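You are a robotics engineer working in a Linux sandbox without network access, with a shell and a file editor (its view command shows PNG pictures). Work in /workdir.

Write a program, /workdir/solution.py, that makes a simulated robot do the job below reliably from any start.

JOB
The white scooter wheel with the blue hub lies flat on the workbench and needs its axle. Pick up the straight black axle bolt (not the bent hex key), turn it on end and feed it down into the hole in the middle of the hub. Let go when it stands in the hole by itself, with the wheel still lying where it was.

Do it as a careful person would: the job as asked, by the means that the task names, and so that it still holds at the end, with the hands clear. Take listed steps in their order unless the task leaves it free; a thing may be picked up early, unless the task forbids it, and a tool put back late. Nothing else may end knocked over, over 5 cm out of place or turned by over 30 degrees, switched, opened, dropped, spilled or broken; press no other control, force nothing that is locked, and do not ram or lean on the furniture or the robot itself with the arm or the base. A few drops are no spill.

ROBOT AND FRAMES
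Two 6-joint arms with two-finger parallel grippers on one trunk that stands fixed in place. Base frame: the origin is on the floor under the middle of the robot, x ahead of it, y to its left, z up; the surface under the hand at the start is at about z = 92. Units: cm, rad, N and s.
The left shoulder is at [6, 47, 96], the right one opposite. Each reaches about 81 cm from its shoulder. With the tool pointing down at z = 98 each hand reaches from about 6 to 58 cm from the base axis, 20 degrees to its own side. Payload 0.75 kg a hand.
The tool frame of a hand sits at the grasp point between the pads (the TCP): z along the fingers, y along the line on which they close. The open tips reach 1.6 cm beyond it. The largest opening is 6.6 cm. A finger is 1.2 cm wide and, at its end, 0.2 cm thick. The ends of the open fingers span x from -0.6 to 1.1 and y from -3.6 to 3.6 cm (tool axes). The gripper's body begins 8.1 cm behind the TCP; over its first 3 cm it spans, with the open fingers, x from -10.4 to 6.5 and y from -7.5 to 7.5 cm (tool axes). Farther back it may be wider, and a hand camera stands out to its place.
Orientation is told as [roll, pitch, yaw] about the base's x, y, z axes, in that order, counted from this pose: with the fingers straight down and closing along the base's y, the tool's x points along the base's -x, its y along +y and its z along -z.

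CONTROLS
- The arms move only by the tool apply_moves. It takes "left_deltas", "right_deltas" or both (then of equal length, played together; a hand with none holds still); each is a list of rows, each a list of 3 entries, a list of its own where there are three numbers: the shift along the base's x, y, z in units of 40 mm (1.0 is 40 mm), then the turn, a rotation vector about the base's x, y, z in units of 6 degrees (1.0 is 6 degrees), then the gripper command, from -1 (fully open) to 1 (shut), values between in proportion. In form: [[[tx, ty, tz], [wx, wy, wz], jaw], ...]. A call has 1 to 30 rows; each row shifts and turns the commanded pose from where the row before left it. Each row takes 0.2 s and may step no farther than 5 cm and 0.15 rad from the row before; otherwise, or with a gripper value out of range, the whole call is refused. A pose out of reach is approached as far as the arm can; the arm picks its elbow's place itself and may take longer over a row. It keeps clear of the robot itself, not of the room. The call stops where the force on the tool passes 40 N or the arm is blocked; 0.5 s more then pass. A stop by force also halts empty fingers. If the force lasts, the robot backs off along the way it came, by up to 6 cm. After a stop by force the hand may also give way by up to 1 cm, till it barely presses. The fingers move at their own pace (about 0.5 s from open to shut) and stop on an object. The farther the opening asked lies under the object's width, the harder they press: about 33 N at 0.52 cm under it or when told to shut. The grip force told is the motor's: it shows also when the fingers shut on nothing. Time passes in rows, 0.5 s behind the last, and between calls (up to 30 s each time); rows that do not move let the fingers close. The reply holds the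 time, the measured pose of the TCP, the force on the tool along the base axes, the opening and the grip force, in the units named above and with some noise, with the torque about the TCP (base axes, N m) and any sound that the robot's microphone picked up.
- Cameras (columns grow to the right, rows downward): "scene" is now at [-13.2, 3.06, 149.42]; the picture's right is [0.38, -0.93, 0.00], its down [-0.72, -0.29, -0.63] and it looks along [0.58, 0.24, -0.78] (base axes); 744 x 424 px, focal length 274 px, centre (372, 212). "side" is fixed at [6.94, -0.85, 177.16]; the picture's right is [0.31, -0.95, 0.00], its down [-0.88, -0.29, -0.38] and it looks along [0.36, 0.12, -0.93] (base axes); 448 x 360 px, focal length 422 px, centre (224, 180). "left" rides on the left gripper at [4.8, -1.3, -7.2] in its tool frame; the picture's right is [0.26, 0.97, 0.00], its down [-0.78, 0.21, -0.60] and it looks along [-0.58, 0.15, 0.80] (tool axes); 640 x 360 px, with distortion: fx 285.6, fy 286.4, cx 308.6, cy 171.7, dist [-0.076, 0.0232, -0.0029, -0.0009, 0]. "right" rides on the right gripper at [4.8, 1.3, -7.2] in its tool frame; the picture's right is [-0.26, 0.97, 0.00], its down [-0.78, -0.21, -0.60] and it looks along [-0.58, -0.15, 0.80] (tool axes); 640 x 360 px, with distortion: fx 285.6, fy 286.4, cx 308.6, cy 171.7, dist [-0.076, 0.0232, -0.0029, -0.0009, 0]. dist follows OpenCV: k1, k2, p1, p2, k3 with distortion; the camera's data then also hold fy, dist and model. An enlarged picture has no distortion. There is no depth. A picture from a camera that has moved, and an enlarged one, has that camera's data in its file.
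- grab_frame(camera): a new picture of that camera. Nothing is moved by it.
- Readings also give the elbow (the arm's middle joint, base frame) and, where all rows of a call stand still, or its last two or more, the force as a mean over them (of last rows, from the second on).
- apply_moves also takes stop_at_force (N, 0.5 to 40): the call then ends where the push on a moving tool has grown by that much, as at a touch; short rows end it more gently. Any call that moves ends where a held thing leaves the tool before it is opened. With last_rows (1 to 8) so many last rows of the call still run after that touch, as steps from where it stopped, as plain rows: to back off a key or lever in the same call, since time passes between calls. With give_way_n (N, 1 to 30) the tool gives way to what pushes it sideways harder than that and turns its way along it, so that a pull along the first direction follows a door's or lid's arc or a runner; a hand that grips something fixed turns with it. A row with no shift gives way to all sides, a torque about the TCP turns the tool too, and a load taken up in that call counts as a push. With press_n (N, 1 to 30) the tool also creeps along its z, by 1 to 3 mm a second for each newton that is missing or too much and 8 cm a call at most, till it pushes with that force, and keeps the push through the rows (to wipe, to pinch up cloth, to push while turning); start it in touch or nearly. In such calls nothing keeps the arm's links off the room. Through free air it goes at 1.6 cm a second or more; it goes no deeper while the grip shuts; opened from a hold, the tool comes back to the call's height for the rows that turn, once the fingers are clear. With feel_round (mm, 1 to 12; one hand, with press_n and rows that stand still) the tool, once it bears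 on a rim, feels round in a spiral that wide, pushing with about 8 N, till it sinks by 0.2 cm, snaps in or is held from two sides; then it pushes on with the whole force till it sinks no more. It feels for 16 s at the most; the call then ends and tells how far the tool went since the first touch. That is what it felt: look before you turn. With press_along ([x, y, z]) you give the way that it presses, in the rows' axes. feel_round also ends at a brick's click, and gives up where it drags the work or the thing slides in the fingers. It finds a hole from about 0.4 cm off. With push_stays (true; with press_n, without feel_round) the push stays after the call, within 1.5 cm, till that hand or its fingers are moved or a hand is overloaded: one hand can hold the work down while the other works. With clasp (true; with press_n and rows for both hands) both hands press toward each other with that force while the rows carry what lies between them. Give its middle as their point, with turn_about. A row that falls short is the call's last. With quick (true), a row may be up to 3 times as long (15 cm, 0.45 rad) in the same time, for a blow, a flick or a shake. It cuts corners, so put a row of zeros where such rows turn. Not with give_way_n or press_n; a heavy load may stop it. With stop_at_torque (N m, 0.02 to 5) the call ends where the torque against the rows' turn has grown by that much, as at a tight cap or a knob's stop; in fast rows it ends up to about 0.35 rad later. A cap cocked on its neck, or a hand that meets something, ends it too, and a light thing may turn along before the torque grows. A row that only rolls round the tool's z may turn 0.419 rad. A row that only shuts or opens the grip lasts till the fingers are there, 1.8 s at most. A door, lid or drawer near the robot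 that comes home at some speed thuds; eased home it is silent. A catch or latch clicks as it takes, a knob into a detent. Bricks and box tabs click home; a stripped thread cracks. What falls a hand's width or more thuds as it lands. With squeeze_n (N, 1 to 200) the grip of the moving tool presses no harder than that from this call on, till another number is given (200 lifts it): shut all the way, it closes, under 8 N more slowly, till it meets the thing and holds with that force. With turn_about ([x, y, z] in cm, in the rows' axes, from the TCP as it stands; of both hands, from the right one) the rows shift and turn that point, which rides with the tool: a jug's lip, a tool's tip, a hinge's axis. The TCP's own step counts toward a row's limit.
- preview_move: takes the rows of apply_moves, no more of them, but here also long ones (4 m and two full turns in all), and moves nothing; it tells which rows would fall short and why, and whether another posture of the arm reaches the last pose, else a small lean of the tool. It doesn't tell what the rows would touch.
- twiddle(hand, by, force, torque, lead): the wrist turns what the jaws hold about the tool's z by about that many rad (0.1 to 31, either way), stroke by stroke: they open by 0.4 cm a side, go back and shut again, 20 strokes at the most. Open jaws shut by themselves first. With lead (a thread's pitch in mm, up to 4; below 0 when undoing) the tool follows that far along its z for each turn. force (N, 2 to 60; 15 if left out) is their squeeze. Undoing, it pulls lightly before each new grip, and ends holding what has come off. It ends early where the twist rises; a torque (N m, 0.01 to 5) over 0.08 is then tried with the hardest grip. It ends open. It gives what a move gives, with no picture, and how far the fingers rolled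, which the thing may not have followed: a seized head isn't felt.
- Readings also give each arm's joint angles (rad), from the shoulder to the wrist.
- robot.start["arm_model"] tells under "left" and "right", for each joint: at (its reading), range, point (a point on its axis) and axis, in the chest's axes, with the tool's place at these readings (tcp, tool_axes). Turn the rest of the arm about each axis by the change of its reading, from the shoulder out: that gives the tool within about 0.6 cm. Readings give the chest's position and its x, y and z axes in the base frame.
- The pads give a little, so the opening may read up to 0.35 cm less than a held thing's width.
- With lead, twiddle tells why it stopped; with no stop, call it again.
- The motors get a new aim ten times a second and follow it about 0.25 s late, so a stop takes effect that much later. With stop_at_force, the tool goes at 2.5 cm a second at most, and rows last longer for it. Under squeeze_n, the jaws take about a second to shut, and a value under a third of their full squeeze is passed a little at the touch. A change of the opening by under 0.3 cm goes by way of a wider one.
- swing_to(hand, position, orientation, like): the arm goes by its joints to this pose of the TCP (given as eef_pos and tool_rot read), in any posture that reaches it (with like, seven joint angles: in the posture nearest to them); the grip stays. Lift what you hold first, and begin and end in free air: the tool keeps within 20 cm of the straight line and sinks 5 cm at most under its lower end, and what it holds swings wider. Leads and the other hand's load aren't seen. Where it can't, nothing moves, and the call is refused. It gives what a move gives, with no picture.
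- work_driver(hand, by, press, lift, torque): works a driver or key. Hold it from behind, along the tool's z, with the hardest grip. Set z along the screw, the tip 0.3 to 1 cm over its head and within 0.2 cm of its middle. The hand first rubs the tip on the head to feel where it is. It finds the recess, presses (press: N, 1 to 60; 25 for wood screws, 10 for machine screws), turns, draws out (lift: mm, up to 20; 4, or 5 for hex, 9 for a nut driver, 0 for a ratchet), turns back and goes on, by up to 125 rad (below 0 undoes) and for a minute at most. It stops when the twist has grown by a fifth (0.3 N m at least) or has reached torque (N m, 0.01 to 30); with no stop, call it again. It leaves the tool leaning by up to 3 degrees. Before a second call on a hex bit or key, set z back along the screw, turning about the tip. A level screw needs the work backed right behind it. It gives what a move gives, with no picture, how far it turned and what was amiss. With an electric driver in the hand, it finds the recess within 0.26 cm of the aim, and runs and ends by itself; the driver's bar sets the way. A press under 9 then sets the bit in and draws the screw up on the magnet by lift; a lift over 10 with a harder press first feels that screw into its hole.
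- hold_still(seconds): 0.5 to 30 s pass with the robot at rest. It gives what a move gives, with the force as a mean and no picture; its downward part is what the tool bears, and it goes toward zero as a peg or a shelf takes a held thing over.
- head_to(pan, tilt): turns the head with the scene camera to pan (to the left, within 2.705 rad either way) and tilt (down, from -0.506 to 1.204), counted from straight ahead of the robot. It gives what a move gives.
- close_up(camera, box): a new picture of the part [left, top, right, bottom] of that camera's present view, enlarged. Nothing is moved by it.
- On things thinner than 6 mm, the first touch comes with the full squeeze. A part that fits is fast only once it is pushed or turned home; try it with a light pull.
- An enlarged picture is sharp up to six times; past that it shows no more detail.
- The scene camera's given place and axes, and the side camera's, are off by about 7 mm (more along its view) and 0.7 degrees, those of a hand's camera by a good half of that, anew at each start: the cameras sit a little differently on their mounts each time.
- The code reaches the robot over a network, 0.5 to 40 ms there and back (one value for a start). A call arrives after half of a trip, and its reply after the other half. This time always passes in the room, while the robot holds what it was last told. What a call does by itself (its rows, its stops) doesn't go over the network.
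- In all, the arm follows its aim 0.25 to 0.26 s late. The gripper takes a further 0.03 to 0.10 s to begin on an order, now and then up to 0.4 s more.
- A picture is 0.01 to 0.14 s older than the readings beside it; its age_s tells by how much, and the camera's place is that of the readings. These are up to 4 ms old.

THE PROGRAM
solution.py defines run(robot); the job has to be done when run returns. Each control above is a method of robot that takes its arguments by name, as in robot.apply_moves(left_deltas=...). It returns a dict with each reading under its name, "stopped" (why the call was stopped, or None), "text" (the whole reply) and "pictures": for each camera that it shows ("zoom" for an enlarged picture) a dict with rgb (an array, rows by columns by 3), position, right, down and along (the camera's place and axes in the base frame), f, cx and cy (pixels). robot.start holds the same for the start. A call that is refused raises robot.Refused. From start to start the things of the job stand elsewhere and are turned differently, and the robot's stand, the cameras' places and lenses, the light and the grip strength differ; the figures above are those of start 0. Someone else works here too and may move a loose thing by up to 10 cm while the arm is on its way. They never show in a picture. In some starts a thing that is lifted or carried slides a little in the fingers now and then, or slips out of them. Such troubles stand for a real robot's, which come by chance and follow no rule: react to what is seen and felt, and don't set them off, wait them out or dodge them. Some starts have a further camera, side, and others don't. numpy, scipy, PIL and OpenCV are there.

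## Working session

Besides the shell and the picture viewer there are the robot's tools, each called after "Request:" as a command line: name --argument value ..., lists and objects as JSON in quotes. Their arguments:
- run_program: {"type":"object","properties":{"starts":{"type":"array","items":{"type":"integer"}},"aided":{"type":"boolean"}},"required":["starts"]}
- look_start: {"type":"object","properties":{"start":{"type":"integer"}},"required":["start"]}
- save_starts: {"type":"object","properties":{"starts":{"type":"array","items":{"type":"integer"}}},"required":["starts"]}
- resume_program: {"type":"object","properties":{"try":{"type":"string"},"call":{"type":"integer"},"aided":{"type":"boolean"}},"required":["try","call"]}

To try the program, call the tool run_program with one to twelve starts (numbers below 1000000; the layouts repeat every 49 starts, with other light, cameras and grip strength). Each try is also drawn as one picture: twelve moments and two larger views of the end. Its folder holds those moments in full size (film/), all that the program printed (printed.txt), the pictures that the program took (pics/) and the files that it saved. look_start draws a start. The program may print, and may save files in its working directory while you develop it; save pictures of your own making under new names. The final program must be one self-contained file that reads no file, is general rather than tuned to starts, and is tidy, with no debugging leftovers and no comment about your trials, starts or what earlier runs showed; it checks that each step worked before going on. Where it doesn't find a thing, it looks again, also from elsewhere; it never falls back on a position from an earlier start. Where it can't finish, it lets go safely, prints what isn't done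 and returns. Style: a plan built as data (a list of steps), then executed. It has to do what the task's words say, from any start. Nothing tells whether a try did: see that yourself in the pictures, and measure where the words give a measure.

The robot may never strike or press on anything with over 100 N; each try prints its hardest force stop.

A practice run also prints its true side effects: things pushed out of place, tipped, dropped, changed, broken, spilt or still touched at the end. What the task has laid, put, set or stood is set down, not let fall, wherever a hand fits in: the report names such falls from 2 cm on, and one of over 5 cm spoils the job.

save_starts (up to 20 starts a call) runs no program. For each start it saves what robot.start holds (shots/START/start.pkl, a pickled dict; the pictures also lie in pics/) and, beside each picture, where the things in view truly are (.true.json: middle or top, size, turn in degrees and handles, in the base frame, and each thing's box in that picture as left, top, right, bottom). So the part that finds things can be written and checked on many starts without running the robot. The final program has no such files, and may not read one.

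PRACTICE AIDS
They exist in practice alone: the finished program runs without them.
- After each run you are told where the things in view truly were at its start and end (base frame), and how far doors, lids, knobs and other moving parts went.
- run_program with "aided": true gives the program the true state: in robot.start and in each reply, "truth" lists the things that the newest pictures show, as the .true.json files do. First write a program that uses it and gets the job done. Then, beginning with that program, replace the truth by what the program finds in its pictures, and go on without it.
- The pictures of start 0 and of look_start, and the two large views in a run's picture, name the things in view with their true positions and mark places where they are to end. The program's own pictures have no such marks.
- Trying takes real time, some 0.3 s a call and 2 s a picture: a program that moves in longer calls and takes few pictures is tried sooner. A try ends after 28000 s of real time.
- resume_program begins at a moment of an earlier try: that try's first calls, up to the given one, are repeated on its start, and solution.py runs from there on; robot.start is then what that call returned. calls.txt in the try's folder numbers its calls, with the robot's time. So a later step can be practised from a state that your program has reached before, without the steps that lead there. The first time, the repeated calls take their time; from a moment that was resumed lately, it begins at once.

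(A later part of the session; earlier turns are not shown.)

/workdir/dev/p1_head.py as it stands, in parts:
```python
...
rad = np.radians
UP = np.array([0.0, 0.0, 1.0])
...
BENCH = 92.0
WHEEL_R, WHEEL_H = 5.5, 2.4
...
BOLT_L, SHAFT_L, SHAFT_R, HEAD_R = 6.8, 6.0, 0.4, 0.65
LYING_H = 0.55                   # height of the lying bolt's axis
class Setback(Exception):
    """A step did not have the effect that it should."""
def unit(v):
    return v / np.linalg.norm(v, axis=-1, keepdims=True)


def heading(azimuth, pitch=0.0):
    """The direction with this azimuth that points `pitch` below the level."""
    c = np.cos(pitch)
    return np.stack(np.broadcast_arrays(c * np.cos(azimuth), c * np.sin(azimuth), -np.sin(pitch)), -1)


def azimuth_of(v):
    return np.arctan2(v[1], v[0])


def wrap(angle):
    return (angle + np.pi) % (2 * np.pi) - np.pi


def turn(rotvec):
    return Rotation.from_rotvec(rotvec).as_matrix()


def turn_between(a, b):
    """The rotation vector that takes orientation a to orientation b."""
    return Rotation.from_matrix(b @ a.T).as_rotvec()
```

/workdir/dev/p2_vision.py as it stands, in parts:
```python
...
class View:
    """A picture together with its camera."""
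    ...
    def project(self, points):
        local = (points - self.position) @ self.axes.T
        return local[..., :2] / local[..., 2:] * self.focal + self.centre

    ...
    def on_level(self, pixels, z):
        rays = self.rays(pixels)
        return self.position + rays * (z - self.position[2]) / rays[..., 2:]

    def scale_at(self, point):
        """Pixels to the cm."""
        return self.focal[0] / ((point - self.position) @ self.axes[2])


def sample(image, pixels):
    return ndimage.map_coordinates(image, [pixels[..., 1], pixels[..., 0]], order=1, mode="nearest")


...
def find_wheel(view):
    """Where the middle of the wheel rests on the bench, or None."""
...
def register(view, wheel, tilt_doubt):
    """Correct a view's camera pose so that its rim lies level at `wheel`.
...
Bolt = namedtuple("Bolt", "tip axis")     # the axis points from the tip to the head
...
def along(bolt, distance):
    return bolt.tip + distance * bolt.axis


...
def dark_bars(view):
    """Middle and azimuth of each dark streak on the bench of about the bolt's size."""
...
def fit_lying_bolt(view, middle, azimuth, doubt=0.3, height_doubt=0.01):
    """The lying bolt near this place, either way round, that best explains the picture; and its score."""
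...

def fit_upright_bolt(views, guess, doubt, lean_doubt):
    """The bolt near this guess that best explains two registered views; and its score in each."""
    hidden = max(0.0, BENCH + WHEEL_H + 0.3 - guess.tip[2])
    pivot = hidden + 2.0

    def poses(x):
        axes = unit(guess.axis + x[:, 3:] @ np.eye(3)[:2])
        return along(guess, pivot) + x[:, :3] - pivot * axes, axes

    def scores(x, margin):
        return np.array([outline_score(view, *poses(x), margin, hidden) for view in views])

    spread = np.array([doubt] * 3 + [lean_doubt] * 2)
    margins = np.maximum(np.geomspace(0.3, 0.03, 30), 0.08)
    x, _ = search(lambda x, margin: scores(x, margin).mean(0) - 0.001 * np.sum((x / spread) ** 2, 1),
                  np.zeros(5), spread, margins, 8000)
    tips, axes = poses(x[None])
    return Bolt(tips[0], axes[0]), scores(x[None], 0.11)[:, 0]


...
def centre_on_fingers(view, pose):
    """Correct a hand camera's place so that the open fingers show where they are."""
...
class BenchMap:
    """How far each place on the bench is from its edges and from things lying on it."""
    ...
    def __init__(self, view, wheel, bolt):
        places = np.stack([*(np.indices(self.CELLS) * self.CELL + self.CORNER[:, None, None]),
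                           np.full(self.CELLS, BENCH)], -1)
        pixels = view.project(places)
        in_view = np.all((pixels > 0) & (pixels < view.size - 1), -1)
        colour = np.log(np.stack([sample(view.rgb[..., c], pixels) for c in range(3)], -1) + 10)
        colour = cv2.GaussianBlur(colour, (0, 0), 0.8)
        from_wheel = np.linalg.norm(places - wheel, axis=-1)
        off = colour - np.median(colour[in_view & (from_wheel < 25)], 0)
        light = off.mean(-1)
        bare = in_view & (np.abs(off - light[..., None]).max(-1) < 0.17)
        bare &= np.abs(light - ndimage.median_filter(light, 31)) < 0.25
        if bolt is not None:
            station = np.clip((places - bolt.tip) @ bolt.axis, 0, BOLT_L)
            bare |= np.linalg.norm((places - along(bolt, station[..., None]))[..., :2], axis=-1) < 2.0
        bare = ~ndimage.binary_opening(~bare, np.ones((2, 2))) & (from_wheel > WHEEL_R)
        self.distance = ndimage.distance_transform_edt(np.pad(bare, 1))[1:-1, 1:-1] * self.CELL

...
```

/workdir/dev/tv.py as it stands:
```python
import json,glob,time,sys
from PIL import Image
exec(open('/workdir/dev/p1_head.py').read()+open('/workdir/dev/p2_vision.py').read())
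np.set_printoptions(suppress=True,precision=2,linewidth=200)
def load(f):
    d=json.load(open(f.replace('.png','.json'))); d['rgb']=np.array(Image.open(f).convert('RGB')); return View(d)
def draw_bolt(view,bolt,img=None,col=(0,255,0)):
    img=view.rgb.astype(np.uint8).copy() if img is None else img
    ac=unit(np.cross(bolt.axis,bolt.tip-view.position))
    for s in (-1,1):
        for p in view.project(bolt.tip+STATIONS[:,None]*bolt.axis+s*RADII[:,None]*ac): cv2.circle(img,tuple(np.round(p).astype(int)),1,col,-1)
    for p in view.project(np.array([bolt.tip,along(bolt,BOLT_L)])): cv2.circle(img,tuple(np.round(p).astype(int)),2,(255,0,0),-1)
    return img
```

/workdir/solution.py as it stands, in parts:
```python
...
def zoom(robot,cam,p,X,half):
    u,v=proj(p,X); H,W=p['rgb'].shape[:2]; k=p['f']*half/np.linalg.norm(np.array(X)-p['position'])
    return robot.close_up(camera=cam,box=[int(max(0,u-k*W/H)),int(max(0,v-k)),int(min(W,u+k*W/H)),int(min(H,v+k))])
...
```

View /workdir/pics/m.png

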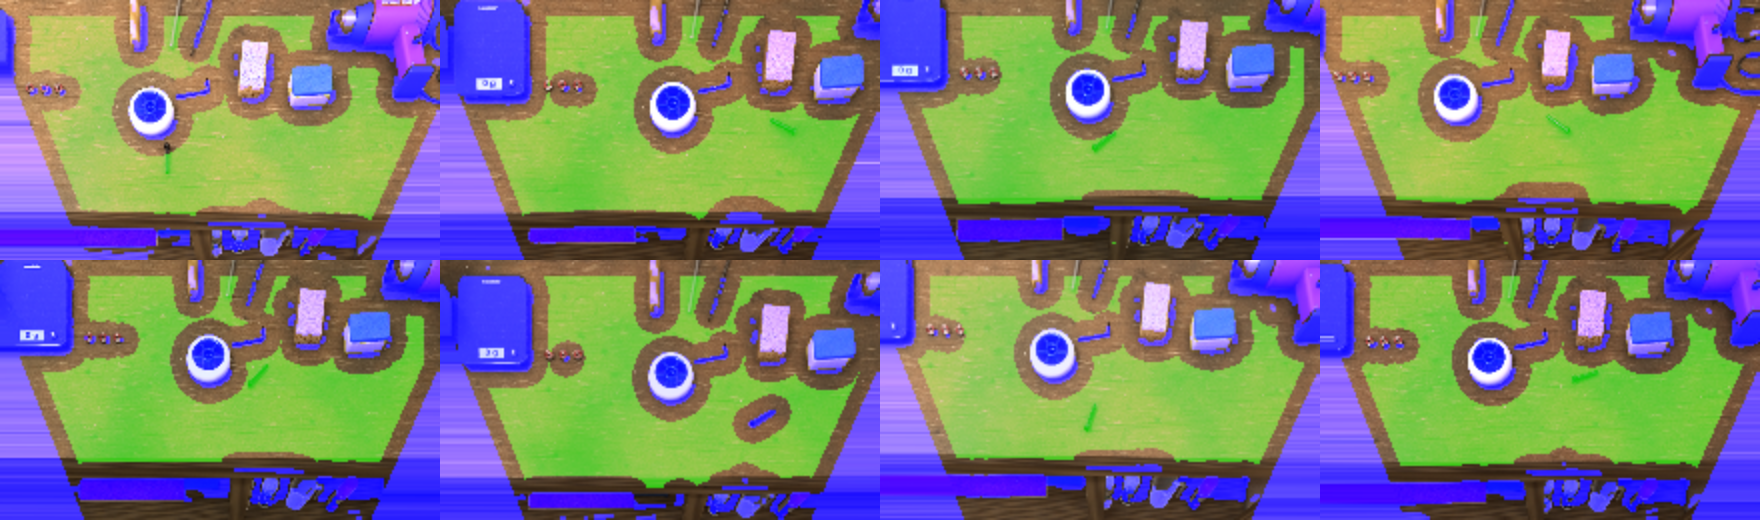

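```bash
cd /workdir; python3 - <<'E'
s=open('dev/p2_vision.py').read()
s=s.replace("        bare &= np.abs(light - ndimage.median_filter(light, 31)) < 0.25\n","        bare &= (light > -0.55) & (np.abs(light - ndimage.median_filter(light, 31)) < 0.25)\n")
s=s.replace('''def fit_upright_bolt''','''def dark_width(view, bolt, start, end):
    """The width of the black band between two stations of the bolt."""
    across = unit(np.cross(bolt.axis, bolt.tip - view.position))
    offsets = np.linspace(-1.2, 1.2, 121)
    spine = along(bolt, np.linspace(start, end, 12)[:, None, None])
    profile = sample(view.shade, view.project(spine + offsets[:, None] * across)).mean(0)
    dark, light = np.percentile(profile, [15, 85])
    band = offsets[profile < (dark + light) / 2]
    return np.ptp(band) if light - dark > 0.45 else 0.0


def has_bolt_shape(view, bolt):
    """Tells the bolt from the thinner hex key and from other dark streaks."""
    shaft, head = dark_width(view, bolt, 0.8, 4.8), dark_width(view, bolt, SHAFT_L + 0.2, BOLT_L - 0.2)
    return 0.68 < shaft < 1.15 and shaft + 0.2 < head < 1.8


def fit_upright_bolt''')
open('dev/p2_vision.py','w').write(s)
E
cat > dev/t6.py <<'E'
exec(open('/workdir/dev/tv.py').read())
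for d in sorted(glob.glob('/workdir/runs/007_*')):
    z=sorted(glob.glob(d+'/pics/*zoom.png'))
    for f in z[1:3]:
        v=load(f)
        for m,a in dark_bars(v):
            b,s=fit_lying_bolt(v,m,a); print(f[-32:],m,round(s,2),dark_width(v,b,.8,4.8).__round__(2),dark_width(v,b,6.2,6.6).__round__(2),has_bolt_shape(v,b))
E
python3 dev/t6.py
cat > dev/p3_arm.py <<'E'
# --------------------------------------------------------------------- moving

Pose = namedtuple("Pose", "place axes")

PLAY = np.array([3, 36, 14, 5, 8, 3]) / 1000      # how far each joint's command turns before the joint follows
OPEN, SHUT = 6.6, 0.0


def tool_axes(azimuth, pitch, roll=0.0):
    """Fingers toward `azimuth`, `pitch` below the level, the hand's camera under them."""
    return Rotation.from_euler("ZXY", [azimuth, roll, np.pi / 2 + pitch]).as_matrix()


def tool_angles(axes):
    azimuth, roll, tip = Rotation.from_matrix(axes).as_euler("ZXY")
    return np.array([azimuth, tip % (2 * np.pi) - np.pi / 2, roll])


def shifted(pose, shift):
    return Pose(pose.place + shift, pose.axes)


class Arm:
    """One arm: its kinematics, and moves that make up for the friction in its joints."""

    def __init__(self, robot, name):
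        self.robot, self.name = robot, name
        model = robot.start["arm_model"][name]
        points = np.array(model["point"]) + robot.start["chest position"]
        tcp = np.array(model["tcp"]) + robot.start["chest position"]
        self.side = model["axis"][0][2]
        self.shoulder = points[1]
        self.upper, self.fore, self.hand = np.linalg.norm(np.diff([*points[[1, 3, 5]], tcp], axis=0), axis=1)
        upper = points[3] - points[1]
        self.crook = np.arctan2(upper @ heading(self.side * model["at"][0]), upper[2]) - model["at"][1]
        self.limits = np.delete(model["range"], 2, 0)
        self.limits[2, 0] = self.crook + 0.15      # short of a stretched elbow
        self.limits[4, 0] = 0.12                   # short of a straight wrist
        self.read(robot.start)
        self.aim, self.slack, self.opening = self.pose, np.zeros(6), OPEN
        camera = View(robot.start["pictures"][name]).position
        self.camera = (camera - self.pose.place) @ self.pose.axes

    def read(self, reply):
        axes = Rotation.from_euler("xyz", reply[self.name + "_tool_rot"]).as_matrix() @ np.diag([-1.0, 1, -1])
        self.pose = Pose(np.array(reply[self.name + "_eef_pos"], float), axes)
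        self.width = reply[self.name + "_gripper_width"]

    def forward(self, q):
        waist = turn(self.side * q[0] * UP)
        forearm = waist @ turn([0, q[1] + q[2], 0])
        axes = forearm @ Rotation.from_euler("ZYZ", [self.side * q[3], q[4], self.side * q[5]]).as_matrix()
        elbow = self.shoulder + self.upper * (waist @ turn([0, q[1] + self.crook, 0]))[:, 2]
        return Pose(elbow + self.fore * forearm[:, 2] + self.hand * axes[:, 2], axes)

    def wrist(self, pose):
        return pose.place - self.hand * pose.axes[:, 2] - self.shoulder

    def joints(self, pose):
        wrist = self.wrist(pose)
        span = np.linalg.norm(wrist)
        first, second = (np.arccos(min(1.0, (a * a + span * span - b * b) / (2 * a * span)))
                         for a, b in ((self.upper, self.fore), (self.fore, self.upper)))
        waist, slope = azimuth_of(wrist), np.arccos(wrist[2] / span)
        shoulder = slope - first - self.crook
        forearm = np.array([heading(waist, slope + second), heading(waist + np.pi / 2),
                            heading(waist, slope + second - np.pi / 2)])
        m = forearm @ pose.axes
        return np.array([self.side * waist, shoulder, slope + second - shoulder,
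                         self.side * np.arctan2(m[1, 2], m[0, 2]), np.arccos(np.clip(m[2, 2], -1, 1)),
                         self.side * np.arctan2(m[2, 1], -m[2, 0])])

    def leeway(self, *poses):
        """How much the arm has to spare at the worst of these poses: 1 is plenty, under 0 too little."""
        spare = 1.0
        for pose in poses:
            q = self.joints(pose)
            reach = self.upper + self.fore - np.linalg.norm(self.wrist(pose))
            room = min(np.min(q - self.limits[:, 0]), np.min(self.limits[:, 1] - q))
            spare = min(spare, (reach - 0.4) / 4.0, (room - 0.04) / 0.35)
        return spare

    def route(self, start, goal):
        """Joint angles along an even way between two poses, or None if the arm can't go it."""
        first, last = tool_angles(start.axes), tool_angles(goal.axes)
        swing = wrap(last[0] - first[0])
        wrists = self.wrist(start), self.wrist(goal)
        for swing in (swing, swing - np.sign(swing) * 2 * np.pi):
            last[0] = first[0] + swing
            count = int(max(np.linalg.norm(goal.place - start.place) / 2.5, np.abs(last - first).max() / 0.1)) + 1
            path = [self.joints(start)]
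            for share in np.arange(1, count + 1) / count:
                axes = tool_axes(*(first + share * (last - first)))
                place = self.shoulder + wrists[0] + share * (wrists[1] - wrists[0]) + self.hand * axes[:, 2]
                place[2] = start.place[2] + share * (goal.place[2] - start.place[2])
                path.append(self.joints(Pose(place, axes)))
            path = np.array(path)
            within = np.all((path[1:] > self.limits[:, 0]) & (path[1:] < self.limits[:, 1]))
            if within and np.abs(np.diff(path, axis=0)).max() < 0.7:
                return path[1:]
        return None

    def send(self, aims):
        """Command these poses, one after the other."""
        rows, jaw = [], float(np.clip(1 - 2 * self.opening / OPEN, -1, 1))
        for aim in aims:
            shift, twist = aim.place - self.aim.place, turn_between(self.aim.axes, aim.axes)
            count = int(max(np.linalg.norm(shift) / 4.0, np.linalg.norm(twist) / 0.14)) + 1
            rows += [[(shift / count / 4.0).tolist(), (twist / count / rad(6)).tolist(), jaw]] * count
            self.aim = aim
        for first in range(0, len(rows), 30):
            reply = self.robot.apply_moves(**{self.name + "_deltas": rows[first:first + 30]})
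            self.read(reply)
            if reply["stopped"] or "out of reach" in reply["text"]:
                self.aim, self.slack = self.pose, np.zeros(6)
                raise Setback(f"the {self.name} arm's move ended early: {reply['stopped'] or 'out of reach'}")

    def follow(self, path):
        """Go through these joint angles, leading each joint by its play and its present offset."""
        before = self.joints(self.pose)
        offset = self.joints(self.aim) - before - self.slack
        aims = []
        for q in path:
            self.slack = np.where(np.abs(q - before) > 0.002, np.sign(q - before) * PLAY / 2, self.slack)
            aims.append(self.forward(np.clip(q + offset + self.slack, *self.limits.T)))
            before = q
        self.send(aims)

    def go(self, goal, within=0.6):
        """Move to a pose and correct until the readings agree with it."""
        path = self.route(self.pose, goal)
        if path is None:
            raise Setback(f"the {self.name} arm has no way to its next pose")
        self.follow(path)
        for _ in range(4):
            miss = (goal.place - self.pose.place) * [1, 1, 0.6]
            if max(np.linalg.norm(miss), 8 * np.linalg.norm(turn_between(self.pose.axes, goal.axes))) < within:
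                break
            self.follow(path[-1:])

    def rise_to(self, height):
        """Go up to this height, drawing back toward the shoulder where the reach needs it."""
        goal = shifted(self.pose, max(0.0, height - self.pose.place[2]) * UP)
        while self.leeway(goal) < 0 and np.linalg.norm(self.wrist(goal)) > self.upper + self.fore - 1:
            goal = shifted(goal, -0.5 * heading(azimuth_of(self.wrist(goal))))
        self.go(goal)

    def set_opening(self, opening):
        self.opening = opening
        self.send([self.aim] * 3)

    def holds_bolt(self):
        return self.opening == SHUT and 0.3 < self.width < 1.6

    def touch_down(self, pose, beyond):
        """Sink in small steps until something bears the hand, to at most `beyond` cm under the pose."""
        stalls = 0
        while stalls < 2 and self.pose.place[2] > pose.place[2] - beyond:
            height = self.pose.place[2]
            self.follow([self.joints(Pose(np.append(pose.place[:2], height - 0.2), pose.axes))])
            stalls = stalls + 1 if height - self.pose.place[2] < 0.08 else 0


E
cat > dev/p4_plan.py <<'E'
# ------------------------------------------------------------------- planning

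# flip: 0 with the hand's camera on the tip's side, pi on the head's; station: cm from the tip.
Grasp = namedtuple("Grasp", "flip pitch roll station")
FEEDING_GRASP = Grasp(0.0, rad(116), 0.0, 4.3)      # leans over the head
FEEDING_PITCH = FEEDING_GRASP.pitch - np.pi / 2
FINGER_CORNERS = np.array([[-0.17, 0.0, 1.6], [0.71, 0.0, 1.6]])
PINCH = np.array([0.27, 0.0, 1.15])                 # where the bolt's axis passes between the pads
GRASP_OPENING = 2.8
PARK = np.array([26.0, 40.0, 116.0])
CARRY_H = BENCH + 7.0
HOVER_TIP = WHEEL_H + 2.5


def grasp_pose(bolt, grasp):
    """The pose with the pads beside the lying bolt and the fingertips on the bench."""
    axes = tool_axes(azimuth_of(bolt.axis) + grasp.flip, grasp.pitch, grasp.roll)
    place = along(bolt, grasp.station) - axes @ PINCH
    place[2] = along(bolt, BOLT_L / 2)[2] - LYING_H - (FINGER_CORNERS @ axes[2]).min()
    return Pose(place, axes)


def look_pose(bolt, grasp):
    """A pose over the grasp from which the hand's camera sees the whole bolt."""
    low = grasp_pose(bolt, grasp)
    place = along(bolt, BOLT_L / 2) - low.axes @ [-2.2, 0.0, 5.4]
    place[2] = low.place[2] + 4.5
    return Pose(place, low.axes)


def lying_bolt(x, y, azimuth):
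    axis = heading(azimuth)
    return Bolt(np.array([x, y, BENCH + LYING_H]) - BOLT_L / 2 * axis, axis)


def in_tool(bolt, pose):
    return Bolt((bolt.tip - pose.place) @ pose.axes, bolt.axis @ pose.axes)


def in_base(held, pose):
    return Bolt(pose.place + pose.axes @ held.tip, pose.axes @ held.axis)


def feeding_pose(held, tip, azimuth):
    """The pose that stands the held bolt upright with its tip at `tip`."""
    axes = tool_axes(azimuth, FEEDING_PITCH)
    axes = Rotation.align_vectors([UP], [axes @ held.axis])[0].as_matrix() @ axes
    return Pose(tip - axes @ held.tip, axes)


def grasp_value(arm, bolt, grasp, bench):
    """How good a grasp is, for reach and for room round the hand; under 0 it won't do."""
    low = grasp_pose(bolt, grasp)
    value = arm.leeway(low, look_pose(bolt, grasp))
    if value < 0:
        return value
    # The outer faces of the fingers, as far up as the wheel is high.
    fingers = np.array([[x, s * (GRASP_OPENING / 2 + y), z] for s in (-1, 1)
                        for x, y, z in ((0.3, 0.2, 1.6), (-0.8, 0.9, -1.2), (1.6, 0.9, -1.2))])
    room = bench.room(low.place + fingers @ low.axes.T)
    return value * min(1.0, 0.02 + room / 1.2)


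def plan_feeding(arm, wheel, head_place):
    """The best azimuth for this hand over the wheel, side-on to the head camera; and its value."""
    sample_bolt = lying_bolt(0, 0, 0)
    held = in_tool(sample_bolt, grasp_pose(sample_bolt, FEEDING_GRASP))
    options = []
    for offset in rad(np.arange(60, 116, 5)):
        azimuth = azimuth_of(wheel - head_place) + arm.side * offset
        poses = [feeding_pose(held, wheel + height * UP, azimuth) for height in (0, HOVER_TIP)]
        options.append((arm.leeway(*poses) - 0.3 * abs(offset - rad(85)), azimuth))
    return max(options)


def plan_watching(arm, wheel, head_place):
    """A pose whose camera sees the hub between its fingers, across the head camera's line of sight."""
    hub = wheel + WHEEL_H * UP
    sight = unit(hub - head_place)
    gaze = unit(np.array([0.0, 0.0, 1.6]) - arm.camera)
    best, most = None, 0.0
    for offset, pitch, distance in product(rad(np.arange(25, 100, 5)), rad([56, 62]), range(26, 50, 2)):
        axes = tool_axes(azimuth_of(sight) + arm.side * offset, pitch)
        pose = Pose(hub - axes @ (arm.camera + distance * gaze), axes)
        hand = pose.place - np.outer([0, 10, 20], axes[:, 2]) - hub
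        if np.linalg.norm(np.cross(hand, sight), axis=1).min() < 13 or arm.leeway(pose) < 0.3:
            continue
        value = abs(np.sin(azimuth_of(axes @ gaze) - azimuth_of(sight))) / np.sqrt(distance)
        if value > most:
            best, most = pose, value
    return best


def plan_relay(arms, feeder, bolt, bench):
    """An arm, a grasp and a new place for the bolt, where the feeding arm can grip it well."""
    middle = along(bolt, BOLT_L / 2)
    spots = []
    for x, y in product(np.arange(30.0, 60, 3), np.arange(-30.0, 40, 3)):
        if bench.room([x, y]) > 7.5:
            for azimuth in rad(np.arange(0, 360, 20)):
                spot = lying_bolt(x, y, azimuth)
                value = grasp_value(feeder, spot, FEEDING_GRASP, bench)
                effort = 0.02 * np.hypot(x - middle[0], y - middle[1]) + 0.15 * abs(wrap(azimuth - azimuth_of(bolt.axis)))
                if value > 0.3:
                    spots.append((value - effort, spot))
    spots.sort(key=lambda entry: -entry[0])

    grasps = []
    for arm, flip, pitch, roll in product(arms, (0, np.pi), rad([55, 65, 77, 90, 103, 116]), rad([0, -10, 10])):
        grasp = Grasp(flip, pitch, roll, 3.7)
        value = grasp_value(arm, bolt, grasp, bench)
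        if value > 0:
            grasps.append((np.sqrt(value) - 0.4 * abs(pitch - np.pi / 2) - 3 * abs(roll), arm, grasp))
    grasps.sort(key=lambda entry: -entry[0])

    best, most = None, -np.inf
    for (grasp_worth, arm, grasp), (spot_worth, spot) in product(grasps, spots):
        if grasp_worth + spot_worth <= most:
            continue
        worth = grasp_worth + spot_worth + min(0.0, grasp_value(arm, spot, grasp, bench) - 0.4) * 5
        if worth > max(most, grasp_worth + spot_worth - 1.5) and \
                arm.route(look_pose(bolt, grasp), look_pose(spot, grasp)) is not None:
            best, most = (arm, grasp, spot), worth
    return best


E
cat > dev/p5_job.py <<'E'
# -------------------------------------------------------------------- the job

Step = namedtuple("Step", "action arguments")


class Job:
    """What is known of the bench, and the steps that a plan is made of."""

    def __init__(self, robot):
        self.robot = robot
        self.arms = [Arm(robot, "left"), Arm(robot, "right")]
        self.frames = {}
        self.wheel = self.bolt = self.bench = self.held = None

    # Looking.

    def frame(self, camera):
        self.frames[camera] = View(self.robot.grab_frame(camera=camera)["pictures"][camera])
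        return self.frames[camera]

    def close_up(self, camera, point, radius):
        frame = self.frames[camera]
        half = np.minimum(radius * frame.scale_at(point) * frame.size / frame.size[1], frame.size / 2)
        middle = np.clip(frame.project(point), half, frame.size - half)
        box = [int(round(v)) for v in (*(middle - half), *(middle + half))]
        return View(self.robot.close_up(camera=camera, box=box)["pictures"]["zoom"])

    def find_lying_bolt(self, overview):
        streaks = [fit_lying_bolt(overview, *bar) for bar in dark_bars(overview)
                   if np.linalg.norm(bar[0] - self.wheel) > WHEEL_R
                   and min(np.linalg.norm(bar[0] - arm.shoulder) for arm in self.arms) < 72]
        for guess, _ in sorted(streaks, key=lambda entry: -entry[1])[:5]:
            middle = along(guess, BOLT_L / 2)
            view = self.close_up("scene", middle, 7.0)
            bolt, value = fit_lying_bolt(view, middle, azimuth_of(guess.axis))
            if value > 0.35 and has_bolt_shape(view, bolt):
                return bolt
        return None

    def survey(self):
        """Find the wheel and the lying bolt with the head camera, turning the head if need be."""
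        self.wheel = self.bolt = None
        for pan, tilt in ((0.0, 0.78), (0.35, 0.85), (-0.35, 0.85)):
            self.robot.head_to(pan=pan, tilt=tilt)
            frame = self.frame("scene")
            overview = self.close_up("scene", frame.on_level(frame.centre, BENCH), 28.0)
            wheel = find_wheel(overview)
            self.wheel = self.wheel if wheel is None else wheel
            if self.wheel is not None:
                self.bolt = self.find_lying_bolt(overview)
                if self.bolt is not None:
                    self.bench = BenchMap(frame, self.wheel, self.bolt)
                    return
        if self.wheel is None:
            raise Setback("the wheel is not to be seen")

    def views_of_wheel(self, watcher):
        """Close views from the head and the watching hand, both registered on the wheel's rim."""
        views = []
        for camera, tilt_doubt in (("scene", rad(0.7)), (watcher.name, rad(6))):
            view = self.close_up(camera, self.wheel + 4.5 * UP, 8.5)
            seen = register(view, self.wheel, tilt_doubt)
            if seen is None or (camera == "scene" and np.linalg.norm(seen - self.wheel) > 1.5):
                raise Setback("the wheel is not where it was")
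            views.append(view)
        return views

    def measure_held(self, arm, watcher, doubt, lean_doubt):
        """See where the bolt stands over the wheel, and so how it sits in the hand."""
        self.check_held(arm)
        views = self.views_of_wheel(watcher)
        guess = in_base(self.held, arm.pose)
        for doubts in ((doubt, lean_doubt), (1.5, 0.3)):
            bolt, values = fit_upright_bolt(views, guess, *doubts)
            if values.min() > 0.2:
                self.held = in_tool(bolt, arm.pose)
                return bolt
        raise Setback("the bolt is not to be seen in the hand")

    def check_held(self, arm):
        if not arm.holds_bolt():
            raise Setback("the bolt is not between the fingers")

    # Steps.

    def park(self, arm):
        goal = Pose(PARK * [1, -arm.side, 1], tool_axes(0.0, np.pi / 2))
        if np.linalg.norm(arm.pose.place - goal.place) > 3:
            if arm.pose.place[2] < CARRY_H - 1:
                arm.rise_to(CARRY_H)
            arm.opening = OPEN
            arm.go(goal, within=3.0)

    def aim_at_bolt(self, arm, grasp):
        """Bring the hand over the bolt, and find it anew with the hand's camera."""
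        arm.opening = OPEN
        expected = self.bolt
        for _ in range(3):
            arm.go(look_pose(self.bolt, grasp))
            view = self.frame(arm.name)
            centre_on_fingers(view, arm.pose)
            middle = along(self.bolt, BOLT_L / 2)
            self.bolt, value = fit_lying_bolt(view, middle, azimuth_of(self.bolt.axis), 1.4, 0.8)
            if value < 0.35 or self.bolt.axis @ expected.axis < 0.9:
                raise Setback("the bolt is not where it was")
            if np.linalg.norm(along(self.bolt, BOLT_L / 2) - middle) < 1.2:
                return

    def grip(self, arm, grasp):
        low = grasp_pose(self.bolt, grasp)
        arm.set_opening(GRASP_OPENING)
        arm.go(shifted(low, 2.0 * UP), within=0.25)
        arm.go(shifted(low, 0.6 * UP), within=0.2)
        arm.touch_down(low, beyond=0.6)
        arm.set_opening(SHUT)
        self.check_held(arm)
        self.held = in_tool(self.bolt, low)
        self.grip_height = arm.pose.place[2] - BENCH
        arm.rise_to(CARRY_H)
        self.check_held(arm)

    def lay_down(self, arm, grasp, spot):
        low = grasp_pose(spot, grasp)
        low.place[2] = BENCH + self.grip_height
        arm.go(shifted(low, 4.5 * UP))
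        self.check_held(arm)
        arm.go(shifted(low, 1.0 * UP), within=0.3)
        arm.touch_down(low, beyond=0.8)
        arm.set_opening(GRASP_OPENING)
        arm.rise_to(CARRY_H)

    def find_bolt_again(self, arm):
        self.survey()
        if self.bolt is None or grasp_value(arm, self.bolt, FEEDING_GRASP, self.bench) <= 0:
            raise Setback("the bolt does not lie where it was laid")

    def turn_on_end(self, arm, azimuth):
        goal = feeding_pose(self.held, self.wheel + HOVER_TIP * UP, azimuth)
        arm.rise_to(goal.place[2])
        arm.go(goal)
        self.check_held(arm)

    def watch(self, watcher, pose):
        watcher.go(pose, within=1.0)
        self.frame(watcher.name)

    def feed(self, arm, watcher, azimuth):
        """Lower the bolt stage by stage; each stage begins only when it is upright over the hole."""
        bolt = self.measure_held(arm, watcher, 1.2, 0.12)
        for height in (WHEEL_H + 1.2, WHEEL_H - 0.4, 0.6):
            for _ in range(4):
                arm.go(feeding_pose(self.held, self.wheel + height * UP, azimuth), within=0.12)
                bolt = self.measure_held(arm, watcher, 0.3, 0.04)
                if np.linalg.norm((bolt.tip - self.wheel)[:2]) < 0.22 and bolt.axis[2] > np.cos(rad(2)):
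                    break
        arm.touch_down(feeding_pose(self.held, self.wheel, azimuth), beyond=0.1)
        self.measure_held(arm, watcher, 0.3, 0.04)

    def let_go(self, arm):
        arm.set_opening(1.6)
        arm.set_opening(OPEN)
        back = -heading(tool_angles(arm.pose.axes)[0])
        arm.go(shifted(arm.pose, 2.0 * back + 2.0 * UP))
        arm.go(shifted(arm.pose, 4.0 * back + 5.0 * UP))

    def check_standing(self, watcher):
        views = self.views_of_wheel(watcher)
        bolt, values = fit_upright_bolt(views, Bolt(self.wheel, UP), 0.5, 0.35)
        if values.min() < 0.25 or np.linalg.norm(along(bolt, 1.4) - self.wheel - 1.3 * UP) > 1.0:
            raise Setback("the bolt does not stand in the hub")

    # Plans.

    def plan(self):
        """The steps from the bench as it is now to the finished job."""
        head = self.frames["scene"].position
        options = []
        for feeder, watcher in (self.arms, self.arms[::-1]):
            value, azimuth = plan_feeding(feeder, self.wheel, head)
            post = plan_watching(watcher, self.wheel, head)
            if value > 0 and post is not None:
                direct = self.bolt is not None and grasp_value(feeder, self.bolt, FEEDING_GRASP, self.bench) > 0.2
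                options.append((value + 0.8 * direct, direct, feeder, watcher, azimuth, post))
        for _, direct, feeder, watcher, azimuth, post in sorted(options, key=lambda option: -option[0]):
            ending = [Step(self.check_standing, (watcher,)), Step(self.park, (watcher,))]
            if self.bolt is None:
                return [Step(self.watch, (watcher, post))] + ending
            steps = []
            if not direct:
                relay = plan_relay(self.arms, feeder, self.bolt, self.bench)
                if relay is None:
                    continue
                arm, grasp, spot = relay
                steps = [Step(self.aim_at_bolt, (arm, grasp)),
                         Step(self.grip, (arm, grasp)),
                         Step(self.lay_down, (arm, grasp, spot)),
                         Step(self.park, (arm,)),
                         Step(self.find_bolt_again, (feeder,))]
            return steps + [Step(self.aim_at_bolt, (feeder, FEEDING_GRASP)),
                            Step(self.grip, (feeder, FEEDING_GRASP)),
                            Step(self.turn_on_end, (feeder, azimuth)),
                            Step(self.watch, (watcher, post)),
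                            Step(self.feed, (feeder, watcher, azimuth)),
                            Step(self.let_go, (feeder,)),
                            Step(self.park, (feeder,))] + ending
        raise Setback("neither arm can bring the bolt to the wheel")


def run(robot):
    job = Job(robot)
    for arm in job.arms:
        job.park(arm)
    job.survey()
    for step in job.plan():
        step.action(*step.arguments)
E
cat > dev/dbg.py <<'E'


# ======== development tracing (not part of the final program)
np.set_printoptions(suppress=True, precision=2, linewidth=220)
_R = {}
def _truth(name):
    for t in _R.get('truth') or []:
        if t['name'] == name: return t
def _tb():
    t = _truth('black axle bolt'); w = _truth('white scooter wheel')
    return (t and (t['centre'], t['yaw'], t['tilt'])), (w and w['centre'])
class _Spy:
    def __init__(s, r): s._r = r; s.start = r.start; s.Refused = r.Refused; s.n = 0
    def __getattr__(s, k):
        f = getattr(s._r, k)
        def g(**kw):
            r = f(**kw); s.n += 1; _R['n'] = s.n
            if 'truth' in r: _R['truth'] = r['truth']
            if 'clock' in r: _R['clock'] = r['clock']
            if k == 'apply_moves':
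                _R['reply'] = r
                ex = [l for l in r['text'].split('\n') if not l.startswith(('left_', 'right_', 'chest', 'head', 'clock', 'left joints', 'right joints'))]
                if ex or r['stopped']: print('    !!', s.n, r['stopped'], ex)
            return r
        return g
def _fmt(x):
    if isinstance(x, Arm): return x.name
    if isinstance(x, Grasp): return 'G(%d,%d,%d)' % tuple(np.degrees(x[:3]).round())
    if isinstance(x, Bolt): return 'B(mid %s tip %s az %.1f lean %.1f)' % (along(x, 3.4), x.tip, np.degrees(azimuth_of(-x.axis)), np.degrees(np.arccos(np.clip(x.axis[2], -1, 1))))
    if isinstance(x, Pose): return 'P(%s %s)' % (x.place, np.degrees(tool_angles(x.axes)).round(1))
    if isinstance(x, (tuple, list)): return ' '.join(_fmt(y) for y in x)
    if isinstance(x, float): return '%.2f' % x
    if isinstance(x, View): return 'view'
    return str(x)
def _step(name):
    f = getattr(Job, name)
    def g(self, *a):
        print('[%s t=%s] %s %s' % (_R.get('n'), _R.get('clock'), name, _fmt(a)))
        return f(self, *a)
    setattr(Job, name, g)
for _n in DBG_STEPS:
    if hasattr(Job, _n): _step(_n)
def _fn(name, show=lambda a: ''):
    f = globals()[name]
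    def g(*a):
        r = f(*a)
        if name != 'fit_lying_bolt' or r[1] > 0.4 or len(a) > 3: print('   ', _R.get('n'), name, show(a), '->', _fmt(r), '| true', _tb() if 'bolt' in name else '')
        return r
    globals()[name] = g
_fn('fit_lying_bolt'); _fn('fit_upright_bolt', lambda a: _fmt(a[1])); _fn('register', lambda a: str(a[1])); _fn('dark_width')
_send = Arm.send
def _s(self, aims):
    try: _send(self, aims)
    finally:
        if DBG_MOVES: print('      .', _R.get('n'), self.name, len(aims), _fmt(self.pose), 'aim-', self.aim.place - self.pose.place, 'w', self.width, 'F', _R['reply'][self.name + '_contact_force'])
Arm.send = _s
_go = Arm.go
def _g(self, goal, within=0.6):
    n = _R.get('n', 0); _go(self, goal, within)
    print('     go', self.name, _fmt(goal), 'miss', self.pose.place - goal.place, np.degrees(turn_between(goal.axes, self.pose.axes)).round(1), 'calls', _R.get('n') - n, 'w', self.width)
Arm.go = _g
_run = run
def run(robot):
    _run(_Spy(robot))
    print('end', _R.get('n'), _R.get('clock'), _tb())
E
cat > build.sh <<'E'
#!/bin/bash
# build.sh [moves] : development build with tracing;  build.sh final : the plain program
cd /workdir
cat dev/p1_head.py dev/p2_vision.py dev/p3_arm.py dev/p4_plan.py dev/p5_job.py > solution.py
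if [ "$1" != final ]; then
  echo "DBG_MOVES = $([ "$1" = moves ] && echo True || echo False)" >> solution.py
  echo "DBG_STEPS = 'survey park aim_at_bolt grip lay_down find_bolt_again turn_on_end watch feed let_go check_standing plan recover put_back'.split()" >> solution.py
  cat dev/dbg.py >> solution.py
fi
python3 -m py_compile solution.py
E
chmod +x build.sh; ./build.sh moves
cat > dev/t7.py <<'E'
import pickle,json,glob,time,sys
exec(''.join(open('/workdir/dev/'+f).read() for f in ['p1_head.py','p2_vision.py','p3_arm.py','p4_plan.py','p5_job.py']))
np.set_printoptions(suppress=True,precision=1,linewidth=200)
class Rb: pass
class Bench:
    def __init__(s,w): s.w=w
    def room(s,p):
        p=np.atleast_2d(p)[:,:2]-s.w[:2]
        return max(0,min(np.linalg.norm(p,axis=1).min()-5.5,(p[:,0]+24).min(),(5-p[:,0]).min()))
for s in range(30):
    rb=Rb(); rb.start=pickle.load(open(f'/workdir/shots/{s}/start.pkl','rb'))
    th={}
    for f in glob.glob(f'/workdir/shots/{s}/pics/*.true.json'):
        for t in json.load(open(f))['things']: th[t['name']]=t
    j=Job(rb); j.frames['scene']=View(rb.start['pictures']['scene']); j.frames['scene'].position=np.array([-12,0,150.])
    j.wheel=np.array(th['white scooter wheel']['centre'][:2]+[92.]); b=th['black axle bolt']
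    j.bolt=lying_bolt(*b['centre'][:2],rad(b['yaw']+180)); j.bench=Bench(j.wheel)
    t=time.time()
    try: P=j.plan()
    except Setback as e: print(s,e); continue
    out=''
    for st in P:
        a=st.arguments;n=st.action.__name__
        if n=='lay_down': out+=f' relay {a[0].name} {np.degrees(a[1][:3])} v={grasp_value(a[0],j.bolt,a[1],j.bench):.2f} to {along(a[2],3.4)[:2]} {np.degrees(azimuth_of(-a[2].axis)):.0f}'; j.bolt=a[2]
        if n=='turn_on_end':
            g=grasp_pose(j.bolt,FEEDING_GRASP); held=in_tool(j.bolt,g); goal=feeding_pose(held,j.wheel+HOVER_TIP*UP,a[1]); up=shifted(g,5.5*UP)
            pk=Pose(PARK*[1,-a[0].side,1],tool_axes(0,np.pi/2))
            r=a[0].route(up,goal); r2=a[0].route(pk,look_pose(j.bolt,FEEDING_GRASP))
            out+=f' | feed {a[0].name} v={grasp_value(a[0],j.bolt,FEEDING_GRASP,j.bench):.2f} az {np.degrees(a[1]):.0f} lee {a[0].leeway(goal):.2f} route {None if r is None else len(r)} {None if r2 is None else len(r2)}'
        if n=='watch': out+=f' | watch {a[1].place} {np.degrees(tool_angles(a[1].axes))[:2]}'
    print(s,b['centre'][:2],b['yaw'],j.wheel[:2],out,f'{time.time()-t:.1f}s')
E
python3 dev/t7.py
```

```text
uns/007_start1/pics/006_zoom.png [46.01 14.82 92.55] 0.25 0.76 0.76 False
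uns/007_start1/pics/006_zoom.png [39.66 12.67 92.55] 0.68 0.92 1.2 True
uns/007_start1/pics/007_zoom.png [55.25  7.99 92.55] 0.53 0.56 0.54 False
uns/007_start1/pics/007_zoom.png [52.05 14.55 92.55] 0.12 2.4 0.0 False
ns/007_start11/pics/006_zoom.png [ 47.62 -30.71  92.55] 0.8 0.96 1.36 True
ns/007_start11/pics/007_zoom.png [ 56.85 -13.12  92.55] 0.58 0.58 0.58 False
uns/007_start2/pics/007_zoom.png [43.93 -1.34 92.55] 0.63 1.04 1.52 True
uns/007_start2/pics/008_zoom.png [59.82 -7.13 92.55] 0.55 0.56 0.56 False
uns/007_start3/pics/007_zoom.png [57.9  -4.1  92.55] 0.24 0.0 0.0 False
uns/007_start3/pics/007_zoom.png [48.1  -4.84 92.55] 0.79 0.9 1.3 True
uns/007_start3/pics/008_zoom.png [52.25 15.41 92.55] 0.22 1.14 1.14 False
uns/007_start4/pics/007_zoom.png [59.15 -7.41 92.55] 0.54 0.56 0.56 False
uns/007_start4/pics/007_zoom.png [50.64 -1.77 92.55] 0.21 0.94 0.72 False
uns/007_start4/pics/007_zoom.png [50.19 -9.73 92.55] 0.56 1.08 1.48 True
uns/007_start4/pics/008_zoom.png [70.36  5.32 92.55] 0.22 1.64 1.3 False
uns/007_start4/pics/008_zoom.png [70.16 -7.91 92.55] 0.35 0.84 1.12 True
uns/007_start4/pics/008_zoom.png [58.44 -7.15 92.55] 0.52 0.56 0.56 False
uns/007_start4/pics/008_zoom.png [50.79 -1.88 92.55] 0.22 1.16 0.0 False
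uns/007_start6/pics/007_zoom.png [ 39.85 -25.79  92.55] 0.63 1.02 1.44 True
uns/007_start7/pics/007_zoom.png [39.86  1.82 92.55] 0.52 1.02 1.44 True
uns/007_start7/pics/008_zoom.png [59.52  2.64 92.55] 0.53 0.56 0.54 False
uns/007_start7/pics/008_zoom.png [58.84 12.31 92.55] 0.12 0.0 0.0 False
uns/007_start7/pics/008_zoom.png [56.41  9.15 92.55] 0.2 1.4 0.0 False
uns/007_start9/pics/007_zoom.png [ 57.43 -12.44  92.55] 0.24 0.78 0.0 False
uns/007_start9/pics/007_zoom.png [ 50.06 -11.47  92.55] 0.72 1.0 1.44 True
uns/007_start9/pics/008_zoom.png [70.26 14.96 92.55] 0.24 1.48 1.06 False
uns/007_start9/pics/008_zoom.png [69.94  1.48 92.55] 0.39 0.82 1.22 True
uns/007_start9/pics/008_zoom.png [57.74  2.92 92.55] 0.53 0.56 0.58 False
uns/007_start9/pics/008_zoom.png [56.64 13.34 92.55] 0.11 0.0 0.0 False
uns/007_start9/pics/008_zoom.png [54.41  9.75 92.55] 0.18 1.54 0.0 False
uns/007_start9/pics/008_zoom.png [51.88  6.86 92.55] 0.22 1.14 1.32 False
0 [34.3, 3.4] -160.0 [50.  7.]  | feed left v=0.48 az -79 lee 1.00 route 18 17 | watch [ 49.7  -8.  102.9] [96.4 56. ] 0.2s
1 [39.0, 13.2] -180.0 [50. 17.]  | feed left v=0.59 az -70 lee 1.00 route 16 14 | watch [ 46.   -1.  104.9] [85.3 56. ] 0.2s
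2 [44.5, -1.9] -52.0 [55.  2.]  relay left [180.  65.   0.] v=1.00 to [42.  0.] -80 | feed left v=1.00 az -83 lee 1.00 route 32 19 | watch [ 53.5 -12.9 102.8] [91.7 56. ] 1.0s
3 [49.8, -3.8] 52.0 [55. 22.]  relay right [180.  65.   0.] v=1.00 to [39.  6.] 20 | feed left v=1.00 az -67 lee 1.00 route 17 28 | watch [ 47.5  -6.2 110.4] [83.2 56. ] 1.0s
4 [51.8, -10.4] -41.0 [55.  2.]  relay right [180.  90.  10.] v=0.51 to [42.  0.] -20 | feed left v=1.00 az -83 lee 1.00 route 21 35 | watch [ 53.4 -12.8 103.1] [91.7 56. ] 1.0s
5 [42.6, -4.4] 33.0 [50. 12.]  | feed right v=0.80 az 71 lee 0.60 route 25 38 | watch [ 46.4  26.6 102.8] [-84.  56.] 0.2s
6 [40.6, -26.1] -59.0 [50. -3.]  | feed right v=1.00 az 82 lee 1.00 route 16 22 | watch [ 50.1  12.1 102.9] [-97.8  56. ] 0.2s
7 [40.4, 2.4] -19.0 [55. 12.]  | feed left v=1.00 az -75 lee 1.00 route 22 35 | watch [ 50.1  -4.  103.8] [80.2 56. ] 0.2s
8 [31.8, 1.3] 166.0 [50. 12.]  relay left [ 0. 90.  0.] v=1.00 to [36.  9.] -160 | feed left v=1.00 az -74 lee 1.00 route 17 15 | watch [ 48.4  -2.9 103. ] [91. 56.] 0.8s
9 [52.1, -11.7] -72.0 [55. 12.]  relay right [ 0. 55.  0.] v=0.57 to [42.  0.] -80 | feed left v=1.00 az -75 lee 1.00 route 31 19 | watch [ 50.8  -6.  104.8] [85.2 56. ] 1.0s
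10 [47.7, -9.4] -88.0 [50.  7.]  relay right [ 0. 77.  0.] v=0.99 to [39. -3.] -80 | feed left v=1.00 az -79 lee 1.00 route 32 20 | watch [ 49.6  -7.9 103.1] [96.4 56. ] 0.9s
11 [46.2, -29.8] 61.0 [50. -3.]  | feed right v=1.00 az 82 lee 1.00 route 36 21 | watch [ 50.1  12.  102.9] [-97.8  56. ] 0.2s
12 [31.8, -9.7] 177.0 [50.  7.]  | feed right v=1.00 az 81 lee 1.00 route 16 15 | watch [ 47.5  21.8 103.1] [-88.6  56. ] 0.2s
13 [39.6, -0.1] -140.0 [50. 17.]  relay right [ 0. 77.  0.] v=0.96 to [39.  3.] -120 | feed left v=1.00 az -70 lee 1.00 route 23 18 | watch [ 47.3  -3.1 105.6] [90.3 56. ] 0.8s
14 [48.3, -27.9] -139.0 [50. -3.]  relay right [ 0. 90.  0.] v=1.00 to [36. -3.] -100 | feed left v=1.00 az -88 lee 1.00 route 30 19 | watch [ 48.5 -17.9 102.8] [92.2 56. ] 0.8s
15 [47.6, -19.6] 167.0 [50. -3.]  relay right [ 0. 90.  0.] v=1.00 to [36. -3.] -100 | feed left v=1.00 az -88 lee 1.00 route 30 19 | watch [ 48.7 -18.1 103.1] [92.2 56. ] 0.8s
16 [39.4, 8.1] -149.0 [50.  7.]  | feed left v=0.75 az -79 lee 1.00 route 20 16 | watch [ 49.6  -7.9 103.1] [96.4 56. ] 0.2s
17 [44.1, -5.8] 30.0 [50. 17.]  relay right [180.  77.   0.] v=1.00 to [36.  3.] 20 | feed left v=1.00 az -70 lee 1.00 route 16 28 | watch [ 46.2   0.7 103.8] [85.3 56. ] 0.8s
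18 [42.7, -2.2] -177.0 [55. 12.]  relay right [ 0. 65.  0.] v=1.00 to [39.  3.] -120 | feed left v=1.00 az -75 lee 1.00 route 24 18 | watch [ 50.8  -6.  104.8] [85.2 56. ] 0.9s
19 [47.4, -23.3] -75.0 [55.  2.]  | feed right v=1.00 az 77 lee 1.00 route 16 19 | watch [ 53.8  17.  102.8] [-93.3  56. ] 0.2s
20 [40.4, -1.8] 111.0 [50.  7.]  | feed right v=0.99 az 81 lee 0.99 route 27 18 | watch [ 47.7  21.8 103. ] [-88.6  56. ] 0.2s
21 [51.4, -10.7] 79.0 [50.  7.]  | feed right v=1.00 az 81 lee 0.99 route 32 18 | watch [ 47.5  21.8 102.9] [-88.6  56. ] 0.2s
22 [36.8, -7.0] -53.0 [50.  7.]  | feed right v=0.74 az 81 lee 1.00 route 16 23 | watch [ 47.6  21.8 102.9] [-88.6  56. ] 0.2s
23 [35.5, 2.3] -148.0 [50. 22.]  | feed left v=0.53 az -65 lee 1.00 route 18 18 | watch [ 44.5  -1.2 107.7] [84.5 56. ] 0.2s
24 [44.8, -3.5] 6.0 [55.  2.]  | feed right v=1.00 az 77 lee 1.00 route 20 33 | watch [ 53.8  17.  102.9] [-93.3  56. ] 0.2s
25 [40.6, -3.4] -107.0 [50. 22.]  | feed left v=0.21 az -65 lee 1.00 route 25 20 | watch [ 44.5  -1.2 107.4] [84.5 56. ] 0.2s
26 [46.4, -8.7] -149.0 [55.  2.]  relay right [ 0. 77.  0.] v=1.00 to [39.  3.] -120 | feed left v=1.00 az -83 lee 1.00 route 26 18 | watch [ 53.3 -12.8 102.9] [91.7 56. ] 0.9s
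27 [43.5, -8.6] 15.0 [55. 12.]  relay right [180.  77.   0.] v=1.00 to [39.  0.] -0 | feed left v=0.95 az -75 lee 1.00 route 19 32 | watch [ 50.9  -6.  104.8] [85.2 56. ] 0.9s
28 [47.2, -21.7] 159.0 [50. -3.]  | feed right v=0.56 az 82 lee 1.00 route 19 14 | watch [ 50.   12.  102.8] [-97.8  56. ] 0.2s
29 [39.1, 6.5] 115.0 [50. 22.]  relay left [ 0. 90.  0.] v=1.00 to [36.  9.] 60 | feed left v=1.00 az -65 lee 1.00 route 16 21 | watch [ 45.7  -5.  109.4] [89.5 56. ] 0.8s
```

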